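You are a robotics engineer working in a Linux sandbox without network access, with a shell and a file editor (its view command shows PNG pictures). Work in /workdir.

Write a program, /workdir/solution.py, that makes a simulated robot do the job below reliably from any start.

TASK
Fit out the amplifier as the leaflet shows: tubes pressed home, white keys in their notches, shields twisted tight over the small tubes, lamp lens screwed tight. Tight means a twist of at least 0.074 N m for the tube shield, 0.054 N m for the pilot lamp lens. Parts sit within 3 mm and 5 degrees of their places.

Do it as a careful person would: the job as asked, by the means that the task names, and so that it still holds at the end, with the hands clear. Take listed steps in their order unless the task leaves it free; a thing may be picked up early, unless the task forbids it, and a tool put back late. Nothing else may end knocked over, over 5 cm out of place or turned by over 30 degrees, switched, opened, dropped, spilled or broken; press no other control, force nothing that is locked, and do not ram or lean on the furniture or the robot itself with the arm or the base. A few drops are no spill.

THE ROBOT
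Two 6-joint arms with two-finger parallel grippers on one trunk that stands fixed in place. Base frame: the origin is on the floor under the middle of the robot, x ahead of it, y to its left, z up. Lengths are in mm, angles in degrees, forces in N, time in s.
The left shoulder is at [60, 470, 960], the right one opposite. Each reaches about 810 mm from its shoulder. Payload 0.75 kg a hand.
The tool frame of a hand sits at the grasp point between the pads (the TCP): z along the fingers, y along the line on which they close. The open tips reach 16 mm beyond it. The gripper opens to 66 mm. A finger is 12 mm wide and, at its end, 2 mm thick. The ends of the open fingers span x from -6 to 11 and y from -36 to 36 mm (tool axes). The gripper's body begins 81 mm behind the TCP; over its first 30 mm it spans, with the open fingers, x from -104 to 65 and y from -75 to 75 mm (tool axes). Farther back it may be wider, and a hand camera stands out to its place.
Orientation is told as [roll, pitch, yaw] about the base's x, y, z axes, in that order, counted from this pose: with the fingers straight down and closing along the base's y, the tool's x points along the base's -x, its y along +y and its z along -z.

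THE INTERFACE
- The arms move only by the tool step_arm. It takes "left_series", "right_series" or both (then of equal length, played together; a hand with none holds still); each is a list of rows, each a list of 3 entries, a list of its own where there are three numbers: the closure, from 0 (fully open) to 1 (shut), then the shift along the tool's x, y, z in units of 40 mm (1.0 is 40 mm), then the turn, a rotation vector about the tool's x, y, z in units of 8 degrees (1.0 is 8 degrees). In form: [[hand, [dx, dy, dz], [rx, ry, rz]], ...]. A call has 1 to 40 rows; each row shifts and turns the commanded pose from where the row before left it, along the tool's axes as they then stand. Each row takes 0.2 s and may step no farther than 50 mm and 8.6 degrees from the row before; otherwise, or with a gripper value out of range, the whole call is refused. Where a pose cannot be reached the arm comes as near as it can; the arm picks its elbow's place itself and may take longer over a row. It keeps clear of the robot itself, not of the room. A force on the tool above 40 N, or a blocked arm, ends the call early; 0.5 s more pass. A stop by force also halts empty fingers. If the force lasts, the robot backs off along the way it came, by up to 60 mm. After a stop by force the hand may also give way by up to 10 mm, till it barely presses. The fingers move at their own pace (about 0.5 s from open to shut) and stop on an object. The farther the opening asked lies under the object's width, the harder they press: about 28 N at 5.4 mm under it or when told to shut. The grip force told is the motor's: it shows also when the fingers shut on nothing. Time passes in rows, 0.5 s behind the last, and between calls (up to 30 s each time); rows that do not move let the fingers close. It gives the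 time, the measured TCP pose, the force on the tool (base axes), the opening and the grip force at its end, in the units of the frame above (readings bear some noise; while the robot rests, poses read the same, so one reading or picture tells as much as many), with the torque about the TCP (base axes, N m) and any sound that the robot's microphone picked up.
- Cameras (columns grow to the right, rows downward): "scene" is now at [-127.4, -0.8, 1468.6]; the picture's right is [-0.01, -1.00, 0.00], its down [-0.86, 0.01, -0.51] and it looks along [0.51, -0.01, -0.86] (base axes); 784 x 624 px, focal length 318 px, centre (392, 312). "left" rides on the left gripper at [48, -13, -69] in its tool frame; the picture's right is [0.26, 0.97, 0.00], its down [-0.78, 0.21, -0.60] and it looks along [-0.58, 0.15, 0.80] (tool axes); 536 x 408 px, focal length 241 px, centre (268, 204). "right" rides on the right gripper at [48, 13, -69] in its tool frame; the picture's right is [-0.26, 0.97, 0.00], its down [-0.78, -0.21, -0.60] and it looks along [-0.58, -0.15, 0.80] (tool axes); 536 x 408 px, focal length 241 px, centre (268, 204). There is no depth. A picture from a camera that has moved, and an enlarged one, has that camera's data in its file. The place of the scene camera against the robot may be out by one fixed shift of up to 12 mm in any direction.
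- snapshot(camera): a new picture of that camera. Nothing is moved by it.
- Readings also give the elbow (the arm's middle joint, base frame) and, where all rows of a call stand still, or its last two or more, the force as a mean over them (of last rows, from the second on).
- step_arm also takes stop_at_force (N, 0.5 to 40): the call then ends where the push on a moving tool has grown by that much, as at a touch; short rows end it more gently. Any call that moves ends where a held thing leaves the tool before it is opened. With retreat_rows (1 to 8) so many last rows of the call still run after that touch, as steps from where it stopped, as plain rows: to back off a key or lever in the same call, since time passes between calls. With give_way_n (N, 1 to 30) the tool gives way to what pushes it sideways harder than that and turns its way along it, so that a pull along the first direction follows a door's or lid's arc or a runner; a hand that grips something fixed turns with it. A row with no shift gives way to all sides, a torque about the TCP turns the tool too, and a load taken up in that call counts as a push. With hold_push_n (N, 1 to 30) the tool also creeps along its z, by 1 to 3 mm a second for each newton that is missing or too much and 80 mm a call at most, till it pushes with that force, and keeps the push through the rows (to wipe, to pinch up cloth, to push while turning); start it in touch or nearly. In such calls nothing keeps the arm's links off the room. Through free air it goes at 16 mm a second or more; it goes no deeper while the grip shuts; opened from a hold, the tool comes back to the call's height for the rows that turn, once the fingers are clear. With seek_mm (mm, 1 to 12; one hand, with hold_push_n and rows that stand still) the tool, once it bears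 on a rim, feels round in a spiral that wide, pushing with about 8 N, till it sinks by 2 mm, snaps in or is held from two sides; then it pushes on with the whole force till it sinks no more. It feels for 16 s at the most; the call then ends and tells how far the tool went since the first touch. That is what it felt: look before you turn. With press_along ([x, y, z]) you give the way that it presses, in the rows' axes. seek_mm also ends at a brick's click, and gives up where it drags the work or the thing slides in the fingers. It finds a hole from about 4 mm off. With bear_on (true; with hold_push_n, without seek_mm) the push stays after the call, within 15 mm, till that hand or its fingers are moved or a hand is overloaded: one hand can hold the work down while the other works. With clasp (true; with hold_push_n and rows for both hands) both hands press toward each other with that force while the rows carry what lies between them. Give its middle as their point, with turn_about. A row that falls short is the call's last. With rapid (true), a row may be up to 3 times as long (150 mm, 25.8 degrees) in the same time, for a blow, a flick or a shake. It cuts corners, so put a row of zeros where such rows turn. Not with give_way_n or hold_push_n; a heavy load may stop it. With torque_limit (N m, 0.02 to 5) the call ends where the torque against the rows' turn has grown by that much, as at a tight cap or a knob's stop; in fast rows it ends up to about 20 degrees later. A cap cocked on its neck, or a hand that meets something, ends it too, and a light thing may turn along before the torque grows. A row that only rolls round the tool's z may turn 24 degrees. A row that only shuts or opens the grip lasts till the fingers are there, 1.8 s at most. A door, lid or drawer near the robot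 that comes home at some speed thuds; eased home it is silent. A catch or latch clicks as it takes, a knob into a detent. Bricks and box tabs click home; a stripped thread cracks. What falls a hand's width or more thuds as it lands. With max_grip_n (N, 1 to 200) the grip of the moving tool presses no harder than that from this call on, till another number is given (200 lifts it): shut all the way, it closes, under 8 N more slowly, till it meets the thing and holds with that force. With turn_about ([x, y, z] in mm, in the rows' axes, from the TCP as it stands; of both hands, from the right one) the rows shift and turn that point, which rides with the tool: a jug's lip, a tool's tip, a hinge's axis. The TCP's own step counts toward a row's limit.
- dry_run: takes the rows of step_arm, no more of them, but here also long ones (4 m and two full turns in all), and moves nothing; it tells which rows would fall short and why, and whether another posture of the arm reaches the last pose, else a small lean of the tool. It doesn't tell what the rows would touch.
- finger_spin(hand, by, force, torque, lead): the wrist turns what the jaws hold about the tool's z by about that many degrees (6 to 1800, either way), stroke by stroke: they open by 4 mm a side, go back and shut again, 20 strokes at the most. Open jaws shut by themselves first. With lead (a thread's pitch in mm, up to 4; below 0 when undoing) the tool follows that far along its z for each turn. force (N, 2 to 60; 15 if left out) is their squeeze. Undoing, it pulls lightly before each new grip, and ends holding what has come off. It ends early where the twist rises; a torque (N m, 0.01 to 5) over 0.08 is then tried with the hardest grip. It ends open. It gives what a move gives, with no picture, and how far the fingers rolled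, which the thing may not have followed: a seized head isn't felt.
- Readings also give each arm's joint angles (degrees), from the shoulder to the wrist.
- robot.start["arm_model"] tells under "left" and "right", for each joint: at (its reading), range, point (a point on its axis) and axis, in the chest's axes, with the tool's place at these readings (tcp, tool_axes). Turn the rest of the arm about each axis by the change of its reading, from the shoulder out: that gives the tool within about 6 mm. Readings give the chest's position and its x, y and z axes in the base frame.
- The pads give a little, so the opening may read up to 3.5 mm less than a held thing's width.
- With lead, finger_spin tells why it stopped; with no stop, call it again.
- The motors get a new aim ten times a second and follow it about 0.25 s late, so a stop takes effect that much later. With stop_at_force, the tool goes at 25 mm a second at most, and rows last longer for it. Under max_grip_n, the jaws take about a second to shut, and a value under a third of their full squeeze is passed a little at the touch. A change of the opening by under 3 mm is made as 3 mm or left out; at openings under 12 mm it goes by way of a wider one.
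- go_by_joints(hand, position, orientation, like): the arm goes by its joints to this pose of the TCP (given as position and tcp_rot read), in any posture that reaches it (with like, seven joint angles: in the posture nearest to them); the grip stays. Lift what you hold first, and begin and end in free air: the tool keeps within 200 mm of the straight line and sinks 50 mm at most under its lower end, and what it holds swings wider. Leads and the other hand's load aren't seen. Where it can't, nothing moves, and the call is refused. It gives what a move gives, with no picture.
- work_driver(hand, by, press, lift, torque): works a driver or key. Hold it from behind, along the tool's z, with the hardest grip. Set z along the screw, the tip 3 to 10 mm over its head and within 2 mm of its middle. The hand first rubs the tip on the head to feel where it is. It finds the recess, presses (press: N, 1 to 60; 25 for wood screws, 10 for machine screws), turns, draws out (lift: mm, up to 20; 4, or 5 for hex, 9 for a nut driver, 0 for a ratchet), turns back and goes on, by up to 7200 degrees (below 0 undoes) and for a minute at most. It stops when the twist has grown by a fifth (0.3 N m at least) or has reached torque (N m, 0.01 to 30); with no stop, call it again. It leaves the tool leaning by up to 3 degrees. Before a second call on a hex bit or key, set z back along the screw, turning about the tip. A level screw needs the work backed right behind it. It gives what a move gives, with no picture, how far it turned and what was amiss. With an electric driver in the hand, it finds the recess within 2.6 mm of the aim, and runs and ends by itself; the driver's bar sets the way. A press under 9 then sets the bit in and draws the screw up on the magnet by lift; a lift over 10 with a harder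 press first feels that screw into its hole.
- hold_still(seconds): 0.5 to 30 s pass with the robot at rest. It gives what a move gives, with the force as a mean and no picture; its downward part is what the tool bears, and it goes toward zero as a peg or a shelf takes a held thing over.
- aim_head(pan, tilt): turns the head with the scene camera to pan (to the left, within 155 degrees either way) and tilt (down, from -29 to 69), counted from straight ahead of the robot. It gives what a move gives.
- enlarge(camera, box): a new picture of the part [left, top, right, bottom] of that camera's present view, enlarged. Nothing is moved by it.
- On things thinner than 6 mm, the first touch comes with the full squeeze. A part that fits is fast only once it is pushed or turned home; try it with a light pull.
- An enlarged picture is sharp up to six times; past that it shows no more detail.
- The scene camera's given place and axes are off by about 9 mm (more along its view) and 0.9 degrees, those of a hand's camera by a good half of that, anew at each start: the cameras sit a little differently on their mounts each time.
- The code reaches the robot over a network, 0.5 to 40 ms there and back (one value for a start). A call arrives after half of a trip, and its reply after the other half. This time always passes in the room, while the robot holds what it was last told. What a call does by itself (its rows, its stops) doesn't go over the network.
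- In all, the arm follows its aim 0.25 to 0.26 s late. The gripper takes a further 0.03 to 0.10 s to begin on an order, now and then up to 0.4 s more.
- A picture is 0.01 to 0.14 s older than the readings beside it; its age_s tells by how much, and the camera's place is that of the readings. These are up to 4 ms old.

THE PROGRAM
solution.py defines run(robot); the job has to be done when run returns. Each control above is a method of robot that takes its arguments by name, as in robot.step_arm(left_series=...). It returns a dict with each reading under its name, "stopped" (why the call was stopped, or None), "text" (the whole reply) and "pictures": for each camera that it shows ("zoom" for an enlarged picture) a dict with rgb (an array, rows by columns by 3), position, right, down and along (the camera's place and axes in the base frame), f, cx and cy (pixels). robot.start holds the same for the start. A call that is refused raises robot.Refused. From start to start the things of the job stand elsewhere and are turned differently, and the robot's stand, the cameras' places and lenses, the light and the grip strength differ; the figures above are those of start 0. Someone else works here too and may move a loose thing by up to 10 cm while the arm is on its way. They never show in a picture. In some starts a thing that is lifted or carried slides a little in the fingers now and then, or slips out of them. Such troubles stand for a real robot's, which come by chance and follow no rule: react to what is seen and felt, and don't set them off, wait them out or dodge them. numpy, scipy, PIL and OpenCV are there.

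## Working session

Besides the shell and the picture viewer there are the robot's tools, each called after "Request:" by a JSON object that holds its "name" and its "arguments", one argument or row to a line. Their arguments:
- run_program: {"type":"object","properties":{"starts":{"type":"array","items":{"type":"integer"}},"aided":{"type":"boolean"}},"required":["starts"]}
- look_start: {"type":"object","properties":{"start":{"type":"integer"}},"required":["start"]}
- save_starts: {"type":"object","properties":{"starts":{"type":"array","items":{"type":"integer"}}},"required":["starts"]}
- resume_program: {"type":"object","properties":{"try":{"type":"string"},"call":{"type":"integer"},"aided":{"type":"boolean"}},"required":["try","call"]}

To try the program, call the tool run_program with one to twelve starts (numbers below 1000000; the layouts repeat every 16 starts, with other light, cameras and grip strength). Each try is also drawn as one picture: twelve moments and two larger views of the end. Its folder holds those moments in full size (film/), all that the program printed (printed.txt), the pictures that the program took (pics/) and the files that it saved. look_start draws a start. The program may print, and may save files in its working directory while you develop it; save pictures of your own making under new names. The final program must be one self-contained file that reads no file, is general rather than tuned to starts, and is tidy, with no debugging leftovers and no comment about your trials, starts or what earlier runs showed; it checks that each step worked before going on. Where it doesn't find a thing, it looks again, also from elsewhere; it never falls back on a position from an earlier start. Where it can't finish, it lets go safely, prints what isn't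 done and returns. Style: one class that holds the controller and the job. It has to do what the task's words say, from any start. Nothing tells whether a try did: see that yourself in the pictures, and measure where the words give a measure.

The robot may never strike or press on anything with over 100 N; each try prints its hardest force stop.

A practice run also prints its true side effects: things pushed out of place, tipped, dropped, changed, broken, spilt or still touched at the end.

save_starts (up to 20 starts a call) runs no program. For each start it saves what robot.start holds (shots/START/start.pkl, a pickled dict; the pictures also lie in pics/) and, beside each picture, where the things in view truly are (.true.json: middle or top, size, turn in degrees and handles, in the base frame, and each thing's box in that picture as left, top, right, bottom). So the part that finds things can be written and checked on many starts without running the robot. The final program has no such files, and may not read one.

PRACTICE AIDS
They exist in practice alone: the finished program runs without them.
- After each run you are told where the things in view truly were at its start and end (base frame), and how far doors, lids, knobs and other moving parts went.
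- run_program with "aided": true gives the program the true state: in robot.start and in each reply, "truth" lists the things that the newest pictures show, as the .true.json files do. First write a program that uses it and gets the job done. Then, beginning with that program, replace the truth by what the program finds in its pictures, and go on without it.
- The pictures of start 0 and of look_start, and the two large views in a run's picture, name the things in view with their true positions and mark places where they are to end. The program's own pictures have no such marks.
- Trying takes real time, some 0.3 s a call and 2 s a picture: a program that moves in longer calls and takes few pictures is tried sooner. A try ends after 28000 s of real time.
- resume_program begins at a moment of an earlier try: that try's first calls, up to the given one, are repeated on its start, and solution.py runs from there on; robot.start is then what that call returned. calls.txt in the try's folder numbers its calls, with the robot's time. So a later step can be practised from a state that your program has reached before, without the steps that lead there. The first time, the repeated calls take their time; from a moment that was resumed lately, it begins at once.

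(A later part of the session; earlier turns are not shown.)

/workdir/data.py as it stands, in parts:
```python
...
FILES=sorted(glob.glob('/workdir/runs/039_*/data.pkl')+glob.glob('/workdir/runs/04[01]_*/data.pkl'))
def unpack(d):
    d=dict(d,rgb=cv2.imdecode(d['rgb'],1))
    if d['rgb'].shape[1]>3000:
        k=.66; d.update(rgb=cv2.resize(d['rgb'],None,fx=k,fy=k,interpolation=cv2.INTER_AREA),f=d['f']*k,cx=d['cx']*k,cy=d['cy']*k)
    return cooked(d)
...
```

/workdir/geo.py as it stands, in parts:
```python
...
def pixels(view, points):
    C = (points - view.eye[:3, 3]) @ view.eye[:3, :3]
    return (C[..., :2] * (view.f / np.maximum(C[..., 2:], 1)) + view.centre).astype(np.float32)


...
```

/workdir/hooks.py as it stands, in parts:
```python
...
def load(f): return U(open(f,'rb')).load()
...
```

```bash
cd /workdir && sed -n 380,713p job.py
```

```text
            floor = self.floor(target)
            view = self.close_view(np.r_[target[:2], floor], zoom=1, distance=130)[1]
            area = deck if floor > TABLE else table[np.abs(table - target[:2]).max(1) < 125]
            yield from promising_places(view, self.missing(kinds), area, self.slabs, floor)[:2]

    def search(self, kinds):
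        """Finds all loose parts of the kinds, or gives them up."""
        for place in self.places_to_look(kinds) if self.missing(kinds) else ():
            known = any(np.linalg.norm(place - middle(part.kind, part.T)) < 18 for part in self.loose)
            if not known and sum(np.linalg.norm(place - blank) < 15 for blank in self.blanks) < 2:
                self.inspect(place, self.missing(kinds))
            if not self.missing(kinds):
                break
        self.lost += self.missing(kinds)

    def follow_part(self, arm, part, spread):
        """Checks from the hand that the part is still there, and corrects its place."""
        centre = middle(part.kind, part.T)
        view = self.look(arm, centre, 1.5, part)
        found = fit([view], part.kind, part.T, steps(part.T, (spread, spread, 0.5), 0.7), centre, (0, 1, 2, 3))
        if found.count > 60:
            if found.match < 0.2:
                self.forget(part)
                raise Trouble(f"the {part.kind.name} is no longer where it was")
            part.T = found.T

    def see_hold(self, arm, view):
        """Measures how the part sits in the fingers: about as before, unless it has clearly slid."""
        H, part, T = self.hand(arm), arm.part, self.held(arm)
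        fits = []
        for size in (0.45, 4, 4):
            spread = np.zeros((6, 5))
            spread[:3, :3], spread[3:, 3], spread[3:, 4] = H[:3, :3] * [size, 0.4, size], H[:3, 1] * size, np.cross(H[:3, 1], T[:3, 2])
            fits.append(fit([view], part.kind, T, spread, H[:3, 3]).T)
        merits = [merit(view, part.kind, P) for P in fits]
        T = fits[np.argmax([max(merits[0] + 10, 1.3 * merits[0]), *merits[1:]])]
        if part.key_seen:
            key = fit([view], KEY, T, steps(T, 0.2, 0, 3), levels=(1, 2, 3, 3), samples=48)
            T = key.T if key.match > 0.3 and key.count > 15 else T
        arm.grasp = inv(T) @ H

    def align(self, arm, target):
        """Measures the part in the hand, and the hand over the amplifier, in one picture."""
        view = self.look(arm, target, 1.2, arm.part)
        view.blocked = placed(self.hand(arm), finger_solids(self.width(arm)))
        self.see_hold(arm, view)
        view.blocked += [solid for part in self.fitted() for solid in placed(part.T, part.kind.solids)]
        view.blocked += placed(self.held(arm), arm.part.kind.solids)
        self.take_bearings(arm, view)

    def height_on_seat(self, step):
        """Looks how far the step's part stands above its seat; gives it up if it is not there."""
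        part = step.part
        arm, view = self.close_view(middle(part.kind, part.T), but=part, zoom=1.3)
        fingers = placed(self.hand(arm), finger_solids(66))
        view.blocked = fingers + [solid for other in self.fitted() for solid in placed(other.T, other.kind.solids)]
        self.take_bearings(arm, view)
        view.blocked = fingers + [solid for other in self.fitted() if other is not part and other.kind.top > 50 for solid in placed(other.T, other.kind.solids)]
        found = max((fit([view], part.kind, raised(part.T, z), steps(part.T, (0.5, 0.5, 2), 1)) for z in (0, 4, 8)), key=lambda f: f.score)
        if found.match < 0.2:
            self.take_back(step)
            self.forget(part)
            raise Trouble(f"the {step.name} is not on its seat")
        return gap(part.T, found.T)[2]

    # ------------------------------------------------------------ handling

    def approach(self, arm, part, grasp, above):
        """Brings the hand over a loose part, watching it on the way; tells the hand's pose for that grasp."""
        self.hover(arm, part.T @ grasp)
        self.follow_part(arm, part, 3)
        self.glide(arm, raised(part.T @ grasp, above))
        self.follow_part(arm, part, 1.5)
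        return part.T @ grasp

    def take(self, part, move):
        arm = move.arm
        self.set_fingers(arm, opening(part.kind, move.slack))
        self.descend(arm, self.approach(arm, part, move.grasp, 24))
        self.set_fingers(arm, 0)
        if not -6 < self.width(arm) - opening(part.kind, 0) < 4:
            self.blanks.append(middle(part.kind, part.T))
            self.forget(part)
            raise Trouble(f"the fingers missed the {part.kind.name}")
        grasp = inv(part.T) @ self.hand(arm)
        across = apply(inv(grasp), [0, 0, move.grasp[2, 3]])[1]
        arm.part, arm.grasp = part, grasp @ shift(0, across, 0)
        self.rise(arm)

    def free_spot(self, part):
        """A place on the table before the amplifier, in reach of both arms, where a part can be set down."""
        spots = grid(min(self.amplifier.T[0, 3] - 190, 370) + np.array([0, -40]), (0, 60, -60))
        others = [middle(other.kind, other.T)[:2] for other in self.loose if other is not part]
        return max(spots, key=lambda spot: min([110, *(np.linalg.norm(spot - other) for other in others)]))

    def set_down(self, arm, goal):
        part = arm.part
        self.hover(arm, goal @ arm.grasp)
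        self.see_hold(arm, self.look(arm, but=part))
        T = goal @ arm.grasp
        self.glide(arm, raised(T, 8))
        self.lower(arm, raised(T, -1.5))
        self.release(arm, 14)
        self.forget(part)
        self.rise(arm)

    def drag(self, part, move):
        arm = move.arm
        self.set_fingers(arm, CRADLE * part.kind.radius)
        T = self.approach(arm, part, inv(part.T) @ move.start, 14)
        self.settle(arm, raised(T, 8), 1.0)
        self.follow(arm, raised(T, np.array([5, 2, 0, -1])), push=4)
        ways = np.linspace(0 * move.way, move.way, int(np.linalg.norm(move.way) / 4) + 2)[1:]
        self.follow(arm, shift(*ways.T) @ self.hand(arm), push=6)
        part.T = shift(*move.way) @ part.T
        self.forget(part)
        self.rise(arm)

    def height(self, arm, step):
        return gap(self.seat(step), self.held(arm))[2]

    def press(self, arm, step):
        """Pushes the gripped tube harder and harder until it snaps home."""
        for push in (15, 22, 29):
            if not step.fast:
                self.follow(arm, [raised(self.hand(arm), -1)], push=push)
        self.glide(arm, self.hand(arm), free=False)

    def enter_tube(self, arm, step, T, attempt):
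        """Lowers the pins into the socket; a key that lands beside its notch is turned to and fro."""
        self.glide(arm, T, 3, free=False)
        self.follow(arm, [raised(self.hand(arm), -1)], push=8)
        if attempt and not step.fast and self.height(arm, step) > step.kind.entry - 3.5:
            self.seek(arm)
        seat = self.seat(step)
        for angle in (3, 3, -9, -3, 15, -18) if step.kind.keyed else ():
            if not step.fast and 2.5 < self.height(arm, step) < 7.5:
                turns = seat @ turn(2, np.linspace(0, angle, abs(angle) // 2 + 2)[1:]) @ inv(seat)
                self.follow(arm, raised(turns @ self.hand(arm), -1), push=6)
        if not step.fast and self.height(arm, step) > 3:
            return False
        self.press(arm, step)
        return True

    def enter_shield(self, arm, step, T, attempt):
        """Lowers the shield over its tube, and lets it fall the last bit."""
        self.glide(arm, raised(T, 11), 4, free=False, stop_at_force=20)
        return self.height(arm, step) < 17

    def enter_lens(self, arm, step, T, attempt):
        self.glide(arm, raised(T, 8), 3, free=False)
        self.seek(arm)
        return self.height(arm, step) < 5

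    def jog(self, arm, T):
        """Nudges a shield from side to side between loose fingers, so that it drops over its socket."""
        self.set_fingers(arm, opening(SHIELD, 3.5))
        for side in (0, 3, -3, 3.5, -3.5, 0):
            self.glide(arm, raised(T, 4) @ shift(0, side, 0), 3, free=False)

    def insert(self, arm, step, goal):
        """Puts the held part on the step's seat; the goal is its pose in the amplifier's frame."""
        part, entry = arm.part, step.kind.entry
        enter = {SHIELD: self.enter_shield, LENS: self.enter_lens}.get(step.kind, self.enter_tube)

        def over(height):
            return raised(self.amplifier.T @ goal @ arm.grasp, height)

        for attempt in range(3):
            self.hover(arm, over(max(entry - 40, 0)))
            self.align(arm, self.seat(step)[:3, 3])
            self.glide(arm, over(entry + 7))
            self.align(arm, self.seat(step)[:3, 3])
            self.settle(arm, over(entry + 3), 0.7, inv(arm.grasp)[:3, 3])
            if enter(arm, step, over(0), attempt):
                break
            self.rise(arm, 40)
        else:
            raise Trouble(f"the {step.name} does not go onto its seat")
        self.loose.remove(part)
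        step.part, arm.part, part.T = part, None, self.amplifier.T @ goal
        if step.kind is SHIELD:
            self.jog(arm, over(0))
        self.set_fingers(arm, opening(step.kind, 9))
        self.rise(arm)

    def take_back(self, step):
        self.loose.append(step.part)
        step.part, step.fast = None, False

    def advance(self, step):
        """Makes the best next move toward getting a part onto the step's seat."""
        self.search(TUBES if step.kind in TUBES else COVERS)
        options = []
        for part in self.loose:
            if part.kind is step.kind:
                maps = terrain(self.things(part))
                options.append((plan_transfer(self.arms, maps, part, self.seat(step), self.free_spot(part), self.variety), part, maps))
        if not options:
            raise Trouble(f"no {step.kind.name} is in sight")
        move, part, maps = min(options, key=lambda option: option[0].cost)
        if not upright(part.T) and move.first > 12:
            drag = plan_drag(self.arms, maps, part, self.variety)
            if drag.cost < move.first + 12:
                return self.drag(part, drag)
        if not np.isfinite(move.cost):
            raise Trouble(f"there is no way to grasp the {step.kind.name}")
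        self.take(part, move)
        if move.final:
            self.insert(move.arm, step, inv(self.amplifier.T) @ move.goal)
        else:
            self.set_down(move.arm, move.goal)

    def surround(self, arm, kind, T):
        """Brings the open fingers round a part on its seat."""
        self.set_fingers(arm, opening(kind, 10))
        self.hover(arm, T)
        self.glide(arm, raised(T, 24))
        self.descend(arm, T)

    def tighten(self, step, arm, stroke):
        """Twists stroke by stroke until the torque ends one and then, with a fresh grip, holds up the next at once."""
        part, stops = step.part, 0
        for _ in range(int((step.kind.thread + 180) / (5 * len(stroke) - 10)) + 4):
            self.set_fingers(arm, 0, 18)
            if abs(self.width(arm) - opening(step.kind, -1)) > 4:
                raise Trouble(f"the fingers missed the {step.name}")
            start = self.hand(arm)
            stopped = self.follow(arm, stroke[1:], free=False, torque_limit=TWIST)
            gained = -gap(start, self.hand(arm))[5]
            part.turned += gained
            stops = 0 if "torque" not in str(stopped) else stops + 1 if gained < 15 else 1
            self.set_fingers(arm, opening(step.kind, 10))
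            if stops >= (2 if part.turned > 0.95 * step.kind.thread else 4):
                step.fast = True
                return
            if stopped:
                self.rise(arm)
                self.surround(arm, step.kind, stroke[0])
            else:
                self.follow(arm, stroke[::-1], free=False)
                self.settle(arm, stroke[0], 1.8)
        raise Trouble(f"the {step.name} does not get tight")

    def fasten(self, step):
        """Makes the part on the step's seat fast: a tube is pressed home, a shield or the lens twisted tight."""
        height = self.height_on_seat(step)
        if height > (5.5 if step.kind is LENS else 12 if step.kind is SHIELD else 3):
            step.part.T = raised(step.part.T, height)
            self.take_back(step)
            raise Trouble(f"the {step.name} does not sit on its seat")
        move = plan_twist(self.arms, terrain(self.things(step.part)), step.part, self.variety)
        if not np.isfinite(move.cost):
            raise Trouble(f"there is no way to grasp the {step.name}")
        arm, stroke = move.arm, raised(move.stroke, 1.5 * (step.kind is LENS))
        self.surround(arm, step.kind, stroke[0])
        if step.kind in TUBES:
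            self.set_fingers(arm, 0)
            self.press(arm, step)
        elif height > 4 and step.kind is SHIELD:
            self.jog(arm, stroke[0])
        else:
            self.tighten(step, arm, stroke)
        self.set_fingers(arm, opening(step.kind, 10))
        self.rise(arm)

    # ------------------------------------------------------------ the whole job

    def recover(self):
        """Frees the hands: a held part is set down on the table."""
        for arm in self.arms:
            if arm.aim is not None and not arm.parked:
                if not arm.part:
                    self.set_fingers(arm, self.width(arm) + 8)
                if self.hand(arm)[2, 3] < TABLE + 170:
                    self.rise(arm)
                if arm.part:
                    self.set_down(arm, plan_rest(arm, terrain(self.things(arm.part)), self.free_spot(arm.part)))

    def attempt(self, move, *arguments):
        """Makes a move; after trouble it gets the robot ready for another one. Tells whether the move worked."""
        for worked in (True, False, False, False):
            try:
                move(*arguments) if worked else self.recover()
                return worked
            except (Trouble, self.robot.Refused) as trouble:
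                print("Trouble:", trouble)
        return False

    def prepare(self):
        self.survey()
        for arm in self.arms:
            if len(arm.sights) < 4:
                self.calibrate(arm)

    def ready(self, step):
        """A step needs a part, and a shield waits for its tube."""
        if step.kind in self.lost and not step.part and all(part.kind is not step.kind for part in self.loose):
            return False
        return all(other.fast for other in self.steps if other.kind in TUBES and other is not step and other.place[:2] == step.place[:2])

    def work(self, step):
        setbacks = 0
        for moves in range(14):
            if (step.part and step.fast) or not self.ready(step):
                break
            self.variety = 3 * setbacks + max(moves - 4, 0)
            if not self.attempt(self.fasten if step.part else self.advance, step):
                setbacks += 1
                self.attempt(self.survey)

    def review(self, step):
        if self.height_on_seat(step) > 2.5:
            step.fast = False

    def run(self):
        if any(self.attempt(self.prepare) for _ in range(3)):
            for _ in range(3):
                self.lost, self.blanks = [], []
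                for step in self.steps:
                    self.work(step)
                for step in self.steps:
                    if step.part and step.kind is not SMALL:
                        self.attempt(self.review, step)
                if all(step.part and step.fast for step in self.steps):
                    break
        for arm in self.arms:
            self.attempt(self.park, arm)
        undone = [step.name for step in self.steps if not (step.part and step.fast)]
        print("Not done: " + ", ".join(undone) if undone else "The amplifier is fitted out.")


def run(robot):
    Job(robot).run()
```

```bash
cd /workdir && cat hooks.py data.py bench.py collect.py ed.py lg.sh m.py
```

```text
"""Development harness: logging, pictures with overlays, state for resumes."""
import sys; sys.path.insert(0,'/workdir')
import pickle, time, os, io
import job, geo, parts, plan
from job import *
np.set_printoptions(precision=1,suppress=True,linewidth=220)
KINDS={k.name:k for k in (POWER,RECTIFIER,SMALL,SHIELD,LENS,HOLDER,BOARD,AMPLIFIER)}
class P(pickle.Pickler):
    def persistent_id(s,o): return o.name if isinstance(o,Bag) and KINDS.get(getattr(o,'name',None)) is o else None
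class U(pickle.Unpickler):
    def persistent_load(s,n): return KINDS[n]
def dump(o,f):
    with open(f,'wb') as h: P(h).dump(o)
def load(f): return U(open(f,'rb')).load()
def overlay(v,model,T,im=None,col=(0,255,0)):
    if im is None: im=(255*(np.asarray(v.rgb)[...,::-1]/255.)**.75).astype(np.uint8).copy()
    for u in pixels(v,apply(T,visible_marks(v,model,T)[0][:,:3])): cv2.circle(im,(int(round(u[0])),int(round(u[1]))),1,col,-1)
    return im
def raw(v): return dict(rgb=np.asarray(v.rgb),f=v.f,cx=v.centre[0]+.5,cy=v.centre[1]+.5,eye=v.eye,blocked=v.blocked)
def cooked(d): return make_view(d,d['eye'],d['blocked'])
class Abort(Exception): pass
class Dev(Job):
    n=0; k=0; verbose=1
    def say(s,*a): print(f'[{s.n}]',*a,flush=True)
    limit=1750; troubles=0; most=6
    def call(s,name,**kw):
        if s.n>s.limit or s.troubles>s.most: raise Abort()
        try: r=super().call(name,**kw)
        except s.robot.Refused as e: s.say('REFUSED',name,str(e)[:200]); raise
        finally: s.n+=1
        if r.get('stopped'): s.say('  stop:',name,str(r['stopped'])[:110])
        if r.get('heard'): s.say('  heard:',r['heard'])
        return r
    def keep(s,tag=''):
        dump({k:v for k,v in vars(s).items() if k not in("robot","now","him") and not callable(v)},f'state_{s.n}.pkl'); s.say('STATE',tag)
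    def restore(s,f): vars(s).update(load(f))
    def shot(s,tag,im): s.k+=1; cv2.imwrite(f'o{s.n:04d}_{tag}.jpg',im)
    def force(s,arm): return f"F{np.array(s.now[arm.side+'_wrist_force'])} M{s.now[arm.side+'_wrist_torque']} w{s.width(arm)} g{s.now[arm.side+'_gripper_force']}"
    def attempt(s,move,*a):
        s.keep(f'{move.__name__} {getattr(a[0],"name","") if a else ""} t={s.now["t"]:.0f} cpu={time.process_time():.0f}'); return super().attempt(move,*a)
    def recover(s): s.troubles+=1; s.say('recover'); s.goal=None; super().recover()
    def survey(s):
        v=super().survey(); s.say('survey amp',s.amplifier.T[:2,3],round(heading(s.amplifier.T[:3,0]),1),[b.T[:2,3].round() for b in s.slabs]); s.shot('survey',np.asarray(v.rgb)[...,::-1]); return v
    def move_amplifier(s,T): s.say('AMP MOVED',gap(s.amplifier.T,T)); super().move_amplifier(T)
    def height_on_seat(s,step):
        part=step.part; h=None
        try: h=super().height_on_seat(step); return h
        finally:
            f=max(FITS[-3:],key=lambda f:f.score); s.say('height',step.name,h and round(h,1),f'm{f.match:.2f}/{f.count:.0f}',s.truth(part.kind,f.T)); s.shot('height',overlay(f.views[0],part.kind,f.T))
    def tighten(s,step,arm,stroke):
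        s.say('tighten',step.name,arm.side,5*len(stroke)-5,f'tilt{angle_between(stroke[0,:3,2],-UP):.0f}'); s.twisting=stroke[0]
        try: super().tighten(step,arm,stroke)
        finally: s.twisting=None; s.say('  turned',round(step.part.turned),step.fast)
    twisting=None
    def seek(s,arm): t=s.now['t']; super().seek(arm); s.say('  seek',round(s.now['t']-t),s.goal is not None and gap(s.goal,s.held(arm)))
    def learn(s,arm,view,q):
        T=true_pose(arm.side,q,arm.error); n=len(FITS); seen=super().learn(arm,view,q); f=FITS[n]
        if s.verbose>1 or seen is None or arm.part: s.say('  learn',arm.side,f'm{f.match:.2f} n{f.count:.0f}',None if seen is None else gap(T,seen))
        if arm.part: s.shot('align',overlay(view,AMPLIFIER,f.T,s.him,(255,255,0)))
        return seen
    def see_hold(s,arm,view):
        G=arm.grasp; H=s.hand(arm); n=len(FITS); super().see_hold(arm,view)
        s.say('  hold',' '.join(f'{(f.match-.15)*f.count:.0f}' for f in FITS[n:]),gap(np.eye(4),G@inv(arm.grasp)),s.truth(arm.part.kind,H@inv(arm.grasp)))
        s.him=overlay(view,arm.part.kind,H@inv(arm.grasp)); dump((raw(view),arm.part.kind,H,G),f'hold_{s.n}.pkl')
        if arm.part.key_seen: overlay(view,KEY,H@inv(arm.grasp),s.him,(0,0,255))
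        s.shot('hold',s.him)
    def follow_part(s,arm,part,spread):
        T=part.T; n=len(FITS)
        try: super().follow_part(arm,part,spread)
        finally:
            f=FITS[n]; s.say('  follow',f'm{f.match:.2f}/{f.count:.0f}',middle(part.kind,f.T)-middle(part.kind,T),s.truth(part.kind,f.T)); s.shot('follow',overlay(f.views[0],part.kind,f.T))
    def inspect(s,place,kinds):
        k=len(s.loose); super().inspect(place,kinds); views,found=LAST; part=s.loose[-1] if len(s.loose)>k else None
        dump(([raw(v) for v in views],kinds,place,s.slabs),f'inspect_{s.n}.pkl')
        s.say('inspect',place.round(),*((found.kind.name,f'm{found.match:.2f} {found.merit:.0f}',middle(found.kind,found.T),f'tilt{angle_between(found.T[:3,2],UP):.0f}') if found else ()),'' if part else 'REJECT',*(['key',round(heading(-part.T[:3,0])),part.key_seen] if part and part.kind.keyed and upright(part.T) else []),s.truth(part.kind,part.T) if part else '')
        ims=[overlay(v,found.kind,found.T) if found else np.asarray(v.rgb)[...,::-1] for v in views]
        if part and part.key_seen: [overlay(v,KEY,part.T,im,(0,0,255)) for v,im in zip(views,ims)]
        s.shot('inspect',np.hstack([cv2.resize(im,(536,408)) for im in ims]))
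    def take(s,part,m):
        s.say('take',part.kind.name,m.arm.side,f'cost {m.first:.0f}/{m.cost:.0f} beta{angle_between(m.grasp[:3,2],-UP):.0f} cam{"^" if m.grasp[2,0]>0 else "v"} slack{m.slack} ->', 'seat' if m.final else 'stand' if upright(m.goal) else 'lie')
        super().take(part,m); s.say('  took',s.force(m.arm),gap(m.grasp,m.arm.grasp))
    def drag(s,part,m):
        s.say('drag',part.kind.name,m.arm.side,f'cost {m.cost:.0f}',m.way,'from',middle(part.kind,part.T)); super().drag(part,m)
    def insert(s,arm,step,goal):
        s.goal=s.amplifier.T@goal; super().insert(arm,step,goal); s.goal=None
    goal=None
    def send(s,arm,aims,**kw): s.aims=aims; return super().send(arm,aims,**kw)
    def truth(s,kind,T):
        ts=[t for t in s.now.get('truth') or [] if kind.name.split()[0] in t['name'] and 'board' not in t['name']]; c=[t for t in s.now.get('truth') or [] if 'chassis' in t['name']]
        if c: s.M=s.amplifier.T@inv(shift(*c[0]['centre'][:2],TABLE+DECK)@turn(2,c[0]['yaw']+90)@shift(6,0,0)); s.dyaw=heading(s.M[:3,0])
        if not ts or s.M is None: return ''
        t=min(ts,key=lambda t:np.linalg.norm(apply(s.M,t['centre'])-middle(kind,T)))
        return f"| true-est {apply(s.M,t['centre'])-middle(kind,T)} tilt {t['tilt']}/{angle_between(T[:3,2],UP):.0f}"+(f" key{wrapped(t['yaw']+90+s.dyaw-heading(T[:3,0])):.0f}" if kind.keyed and upright(T) else '')
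    M=None
    def follow(s,arm,poses,push=0,**kw):
        q0=s.joints(arm); L=arm.leads.copy(); r=super().follow(arm,poses,push,**kw); q=s.joints(arm)
        tg=[true_joints(arm.side,inv(arm.drift)@T,arm.error) for T in poses[-2:]]
        with open('moves.pkl','ab') as h: pickle.dump(dict(n=s.n,side=arm.side,q0=q0,tg=tg,q=q,L=L,aims=s.aims,push=push,free=kw.get('free',True),stop=r,held=bool(arm.part),miss=gap(poses[-1],s.hand(arm)),F=s.now[arm.side+'_wrist_force'],M=s.now[arm.side+'_wrist_torque']),h)
        if s.goal is not None and arm.part and gap(s.goal,s.hand(arm)@inv(arm.grasp))[2]<20 and not kw.get('free',not push): s.verbose and s.say(f'   p{push}',gap(s.goal,s.hand(arm)@inv(arm.grasp)),s.force(arm))
        if s.twisting is not None and 'torque_limit' in kw: s.say('   stroke',gap(poses[0],true_pose(arm.side,q0,arm.error))[:3],round(gap(true_pose(arm.side,q0,arm.error),s.hand(arm))[5]),s.force(arm))
        return r
FITS=[]; LAST=[None,None]
_fit=geo.fit
def fit(views,*a,**k):
    f=_fit(views,*a,**k); f.views=views; FITS.append(f)
    for g in FITS[-16:-9]: g.views=None
    return f
job.fit=fit
_identify=parts.identify
def identify(views,*a):
    r=_identify(views,*a); LAST[:]=views,r; return r
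job.identify=identify
def moves(f):
    out=[]
    with open(f,'rb') as h:
        while True:
            try: out.append(pickle.load(h))
            except EOFError: return out
def brief(r): return ' / '.join(l for l in r['text'].split('\n') if not any(k in l for k in('left_','right_','chest','head pan','joint','truth')))[:500]
def true_of(j,kind,T):
    j.call('snapshot',camera='scene'); return j.truth(kind,T)
def resume(robot,f):
    j=Dev(robot); j.restore('/workdir/runs/'+f); return j
def end(): print('\n'*40)
from hooks import *
import glob
NAMES={'power tube':POWER,'rectifier tube':RECTIFIER,'small glass tube':SMALL,'tube shield':SHIELD,'pilot lamp lens':LENS}
FILES=sorted(glob.glob('/workdir/runs/039_*/data.pkl')+glob.glob('/workdir/runs/04[01]_*/data.pkl'))
def unpack(d):
    d=dict(d,rgb=cv2.imdecode(d['rgb'],1))
    if d['rgb'].shape[1]>3000:
        k=.66; d.update(rgb=cv2.resize(d['rgb'],None,fx=k,fy=k,interpolation=cv2.INTER_AREA),f=d['f']*k,cx=d['cx']*k,cy=d['cy']*k)
    return cooked(d)
def pmap(f,xs):
    from multiprocessing import Pool
    cv2.setNumThreads(1)
    with Pool(2) as P: return P.map(f,xs,1)
import sys; sys.path.insert(0,'/workdir')
from hooks import *
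def tr(j,A,name='lens',pic=False):
    r=j.call('snapshot',camera=A.side)
    if pic: j.shot('t',np.asarray(r['pictures'][A.side]['rgb'])[...,::-1])
    return [(t['centre'],t['yaw'],t['tilt']) for t in r['truth'] if name in t['name']]
def off(j,A,goal): return gap(goal,j.hand(A)@inv(A.grasp))
def over(j,A,goal,e):
    j.swing(A,true_joints(A.side,raised(goal@A.grasp,30),A.error)); j.glide(A,raised(goal@A.grasp,18))
    j.settle(A,shift(*e,12)@goal@A.grasp,0.6,inv(A.grasp)[:3,3])
def free(j,A,goal):
    H=j.hand(A); W=lambda a,h: raised(goal@turn(2,a)@inv(goal)@H,h)
    j.follow(A,[W(a,0) for a in range(5,41,5)],push=-4); z=off(j,A,goal)[2]
    st=j.glide(A,raised(j.hand(A),14),3,free=False,stop_at_force=8); print('   free',round(z,1),round(off(j,A,goal)[2],1),st,tr(j,A))
    j.rise(A,15); j.align(A,goal)
import sys; sys.path.insert(0,'/workdir')
from hooks import *
NAMES={'power tube':POWER,'rectifier tube':RECTIFIER,'small glass tube':SMALL,'tube shield':SHIELD,'pilot lamp lens':LENS}
def packed(v): d=raw(v); d['rgb']=cv2.imencode('.png',d['rgb'])[1]; return d
def run(robot):
    j=Dev(robot); j.prepare(); view=j.survey()
    tr=j.call('snapshot',camera='scene')['truth']; j.truth(LENS,np.eye(4))
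    things=[dict(t,centre=apply(j.M,t['centre']),yaw=t.get('yaw',0)+90+j.dyaw) for t in tr if 'centre' in t]
    true=[t for t in things if t['name'] in NAMES]
    table = grid(np.arange(240, j.amplifier.T[0, 3] + 110, 3), np.arange(-660, 660, 3))
    cands=[p for ks in (TUBES,COVERS) for p in promising_places(view,j.missing(ks),table,j.slabs,TABLE)]
    false=[p for p in cands if min(np.linalg.norm(p[:2]-t['centre'][:2]) for t in true)>35][:6]
    false+=[t['centre'] for t in things if 'plug' in t['name'] and t['centre'][0]<680][:2]
    print('missed',[(t['name'],t['centre']) for t in true if min(np.linalg.norm(p[:2]-t['centre'][:2]) for p in cands)>22],len(cands),len(true))
    D=dict(survey=packed(view),amp=j.amplifier.T,slabs=j.slabs,things=things,cases=[],sweep=[])
    todo=[(t['centre']+np.r_[rng.normal(size=2)*4,0],t) for t in true]+[(p,None) for p in false]
    for place,t in sorted(todo,key=lambda c:-c[0][1]):
        views=[]
        try:
            for k in range(2 if t is None else 5 if NAMES[t['name']].keyed and t['tilt']<40 else 3):
                views.append(j.close_view(place if k<2 else place-UP*15*(t['tilt']<40 and NAMES[t['name']].keyed),views)[1])
        except Trouble as e: print(e,place)
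        D['cases'].append((place,t,[packed(v) for v in views]))
    for slab in j.slabs[::-1]:
        for target in slab.T[:3,3]+grid((-70,70),(-80,80),[0]):
            try: D['sweep'].append((target,packed(j.close_view(target,zoom=1,distance=130)[1])))
            except Trouble as e: print(e,target)
    dump(D,'data.pkl')
    import resource; print('RSS',resource.getrusage(0).ru_maxrss//1000,j.n,j.now['t'])
    end()
def sub(f,*pairs):
    s=open(f).read()
    for a,b in zip(pairs[::2],pairs[1::2]):
        assert s.count(a)==1,(f,s.count(a),a[:80])
        s=s.replace(a,b)
    open(f,'w').write(s)
def block(f,start,end,new):
    s=open(f).read(); assert s.count(start)==1,(s.count(start),start)
    i=s.index(start); j=s.index(end,i+1) if end else len(s)
    open(f,'w').write(s[:i]+new+s[j:])
#!/bin/bash
# usage: lg.sh run from to  (brief log) ; V=1 for all lines
f=runs/$1/printed.txt
if [ -z "$V" ]; then flt='STATE\|  follow\|  hold\|  learn\|  took\|\]    p\|  stroke\|survey amp\|recover\|torque grew\|heard: snap\|^$'; else flt='STATE\|^$\|torque grew'; fi
grep -v "$flt" $f | awk -v a=${2:-0} -v b=${3:-99999} '{ if (match($0,/^\[[0-9]+\]/)) n=substr($0,2,RLENGTH-2)+0; if (n>=a && n<=b) print }' | sed 's/| true-est/|/; s/  */ /g; s/\[ /[/g' | cut -c1-${W:-140}
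import sys,cv2,glob,numpy as np
# usage: m.py cols width patterns...
cols,w=int(sys.argv[1]),int(sys.argv[2]); fs=[f for p in sys.argv[3:] for f in sorted(glob.glob(p))]
ims=[]
for f in fs:
    im=cv2.imread(f); im=cv2.resize(im,(w,int(im.shape[0]*w/im.shape[1])),interpolation=cv2.INTER_AREA); cv2.putText(im,f.split('/')[-1][:14],(3,14),0,.45,(0,255,255),1); ims.append(im)
h=max(i.shape[0] for i in ims); ims=[np.pad(i,((0,h-i.shape[0]),(0,0),(0,0))) for i in ims]; ims+=[ims[0]*0]*(-len(ims)%cols)
cv2.imwrite('/workdir/tmp/m.png',np.vstack([np.hstack(ims[i:i+cols]) for i in range(0,len(ims),cols)]))
```

```bash
cd /workdir && ls runs | tail -22 && ls -la runs/039_*/data.pkl runs/040_*/data.pkl && ls tmp | head -100 && cat py
```

```text
036_start20
036_start25
037_start25
038_start18
038_start25
039_start32
039_start33
039_start34
039_start35
039_start36
039_start37
039_start38
039_start39
040_start36
040_start40
040_start41
040_start42
040_start43
040_start44
040_start45
040_start46
040_start47
-rw-r--r-- 1 agent agent 18167630 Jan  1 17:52 runs/039_start32/data.pkl
-rw-r--r-- 1 agent agent 18211416 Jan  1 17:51 runs/039_start33/data.pkl
-rw-r--r-- 1 agent agent 20073893 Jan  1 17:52 runs/039_start34/data.pkl
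-rw-r--r-- 1 agent agent 19206207 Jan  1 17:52 runs/039_start35/data.pkl
-rw-r--r-- 1 agent agent 18513242 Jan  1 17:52 runs/039_start37/data.pkl
-rw-r--r-- 1 agent agent 19608851 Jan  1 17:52 runs/039_start38/data.pkl
-rw-r--r-- 1 agent agent 17005736 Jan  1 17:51 runs/039_start39/data.pkl
-rw-r--r-- 1 agent agent 19497337 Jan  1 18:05 runs/040_start36/data.pkl
-rw-r--r-- 1 agent agent 17048441 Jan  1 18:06 runs/040_start40/data.pkl
-rw-r--r-- 1 agent agent 16529039 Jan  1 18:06 runs/040_start41/data.pkl
-rw-r--r-- 1 agent agent 16339088 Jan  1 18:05 runs/040_start42/data.pkl
-rw-r--r-- 1 agent agent 16735761 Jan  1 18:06 runs/040_start43/data.pkl
-rw-r--r-- 1 agent agent 17117541 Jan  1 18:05 runs/040_start44/data.pkl
-rw-r--r-- 1 agent agent 18558351 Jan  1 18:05 runs/040_start45/data.pkl
-rw-r--r-- 1 agent agent 17919622 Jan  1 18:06 runs/040_start46/data.pkl
-rw-r--r-- 1 agent agent 16626615 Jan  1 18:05 runs/040_start47/data.pkl
a.py
all0.png
all1.png
an.py
an2.py
armerr.pkl
base0.pkl
base1.pkl
base10.pkl
base11.pkl
base12.pkl
base13.pkl
base15.pkl
base2.pkl
base3.pkl
base4.pkl
base5.pkl
base6.pkl
base7.pkl
base8.pkl
base9.pkl
cal28.pkl
dim.pkl
dim2.pkl
dim3.pkl
fdim.pkl
fits.pkl
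gt0.pkl
gt1.pkl
gt10.pkl
gt11.pkl
gt12.pkl
gt13.pkl
gt15.pkl
gt2.pkl
gt3.pkl
gt4.pkl
gt5.pkl
gt6.pkl
gt7.pkl
gt8.pkl
gt9.pkl
lay0.png
lay1.png
lay2.png
lay3.png
m.png
m2.png
plan_view.py
st17.png
state_a.pkl
sv0.pkl
sv0.png
sv1.pkl
sv1.png
sv10.pkl
sv11.pkl
sv12.pkl
sv13.pkl
sv13.png
sv15.pkl
sv2.pkl
sv3.pkl
sv3.png
sv4.pkl
sv5.pkl
sv6.pkl
sv7.pkl
sv8.pkl
sv9.pkl
vs.pkl
vs2.pkl
#!/bin/bash
PYTHONPATH=/workdir:$PYTHONPATH exec python "$@"
```

View /workdir/start0/pics/000_scene.png

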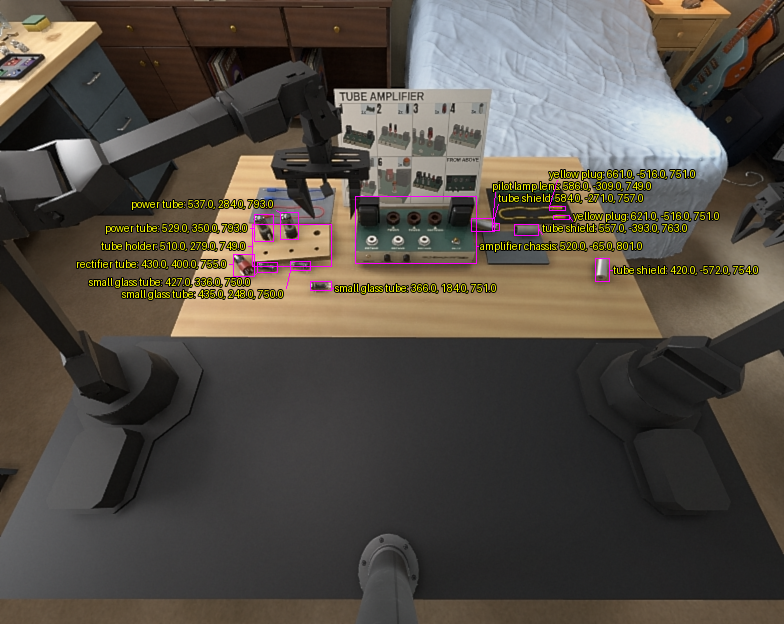

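```bash
cd /workdir && cat > tmp/sv_show.py <<'E'
from data import *
ims=[]
for f in FILES:
    D=load(f); v=unpack(D['survey'])
    P=pixels(v,np.array([[760,660,740],[760,-660,740],[260,660,740],[260,-660,740]],float))
    x0,y0=np.maximum(P.min(0),0).astype(int); x1,y1=P.max(0).astype(int)
    im=np.asarray(v.rgb)[y0:y1,x0:x1,::-1]; im=(255*(im/255.)**.8).astype(np.uint8)
    im=cv2.resize(im,(1000,360),interpolation=cv2.INTER_AREA); cv2.putText(im,f.split('/')[-2],(3,14),0,.5,(0,255,255),1); ims.append(im)
    print(f,v.rgb.shape,v.scale)
for k in range(2):
    cv2.imwrite(f'tmp/all{k}.png',np.vstack([np.hstack(ims[k*8+i*2:k*8+i*2+2]) for i in range(4)]))
E
./py tmp/sv_show.py
```

```text
/workdir/runs/039_start32/data.pkl (412, 2070, 3) 1.46972987048653
/workdir/runs/039_start33/data.pkl (412, 2070, 3) 1.4223265341253015
/workdir/runs/039_start34/data.pkl (412, 2070, 3) 1.3712344301831618
/workdir/runs/039_start35/data.pkl (412, 2070, 3) 1.2868521840653573
/workdir/runs/039_start37/data.pkl (412, 2070, 3) 1.5484668070542964
/workdir/runs/039_start38/data.pkl (412, 2070, 3) 1.3556189331247508
/workdir/runs/039_start39/data.pkl (412, 2070, 3) 1.2326207426630935
/workdir/runs/040_start36/data.pkl (624, 1562, 3) 1.236737308579979
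/workdir/runs/040_start40/data.pkl (624, 1567, 3) 1.230514492861968
/workdir/runs/040_start41/data.pkl (624, 1564, 3) 1.2347337331260686
/workdir/runs/040_start42/data.pkl (624, 1566, 3) 1.24092679823946
/workdir/runs/040_start43/data.pkl (624, 1562, 3) 1.2298611146342675
/workdir/runs/040_start44/data.pkl (624, 1564, 3) 1.2502860279659977
/workdir/runs/040_start45/data.pkl (624, 1562, 3) 1.2385668925167772
/workdir/runs/040_start46/data.pkl (624, 1564, 3) 1.2469153158526551
/workdir/runs/040_start47/data.pkl (624, 1567, 3) 1.271506108339831
```

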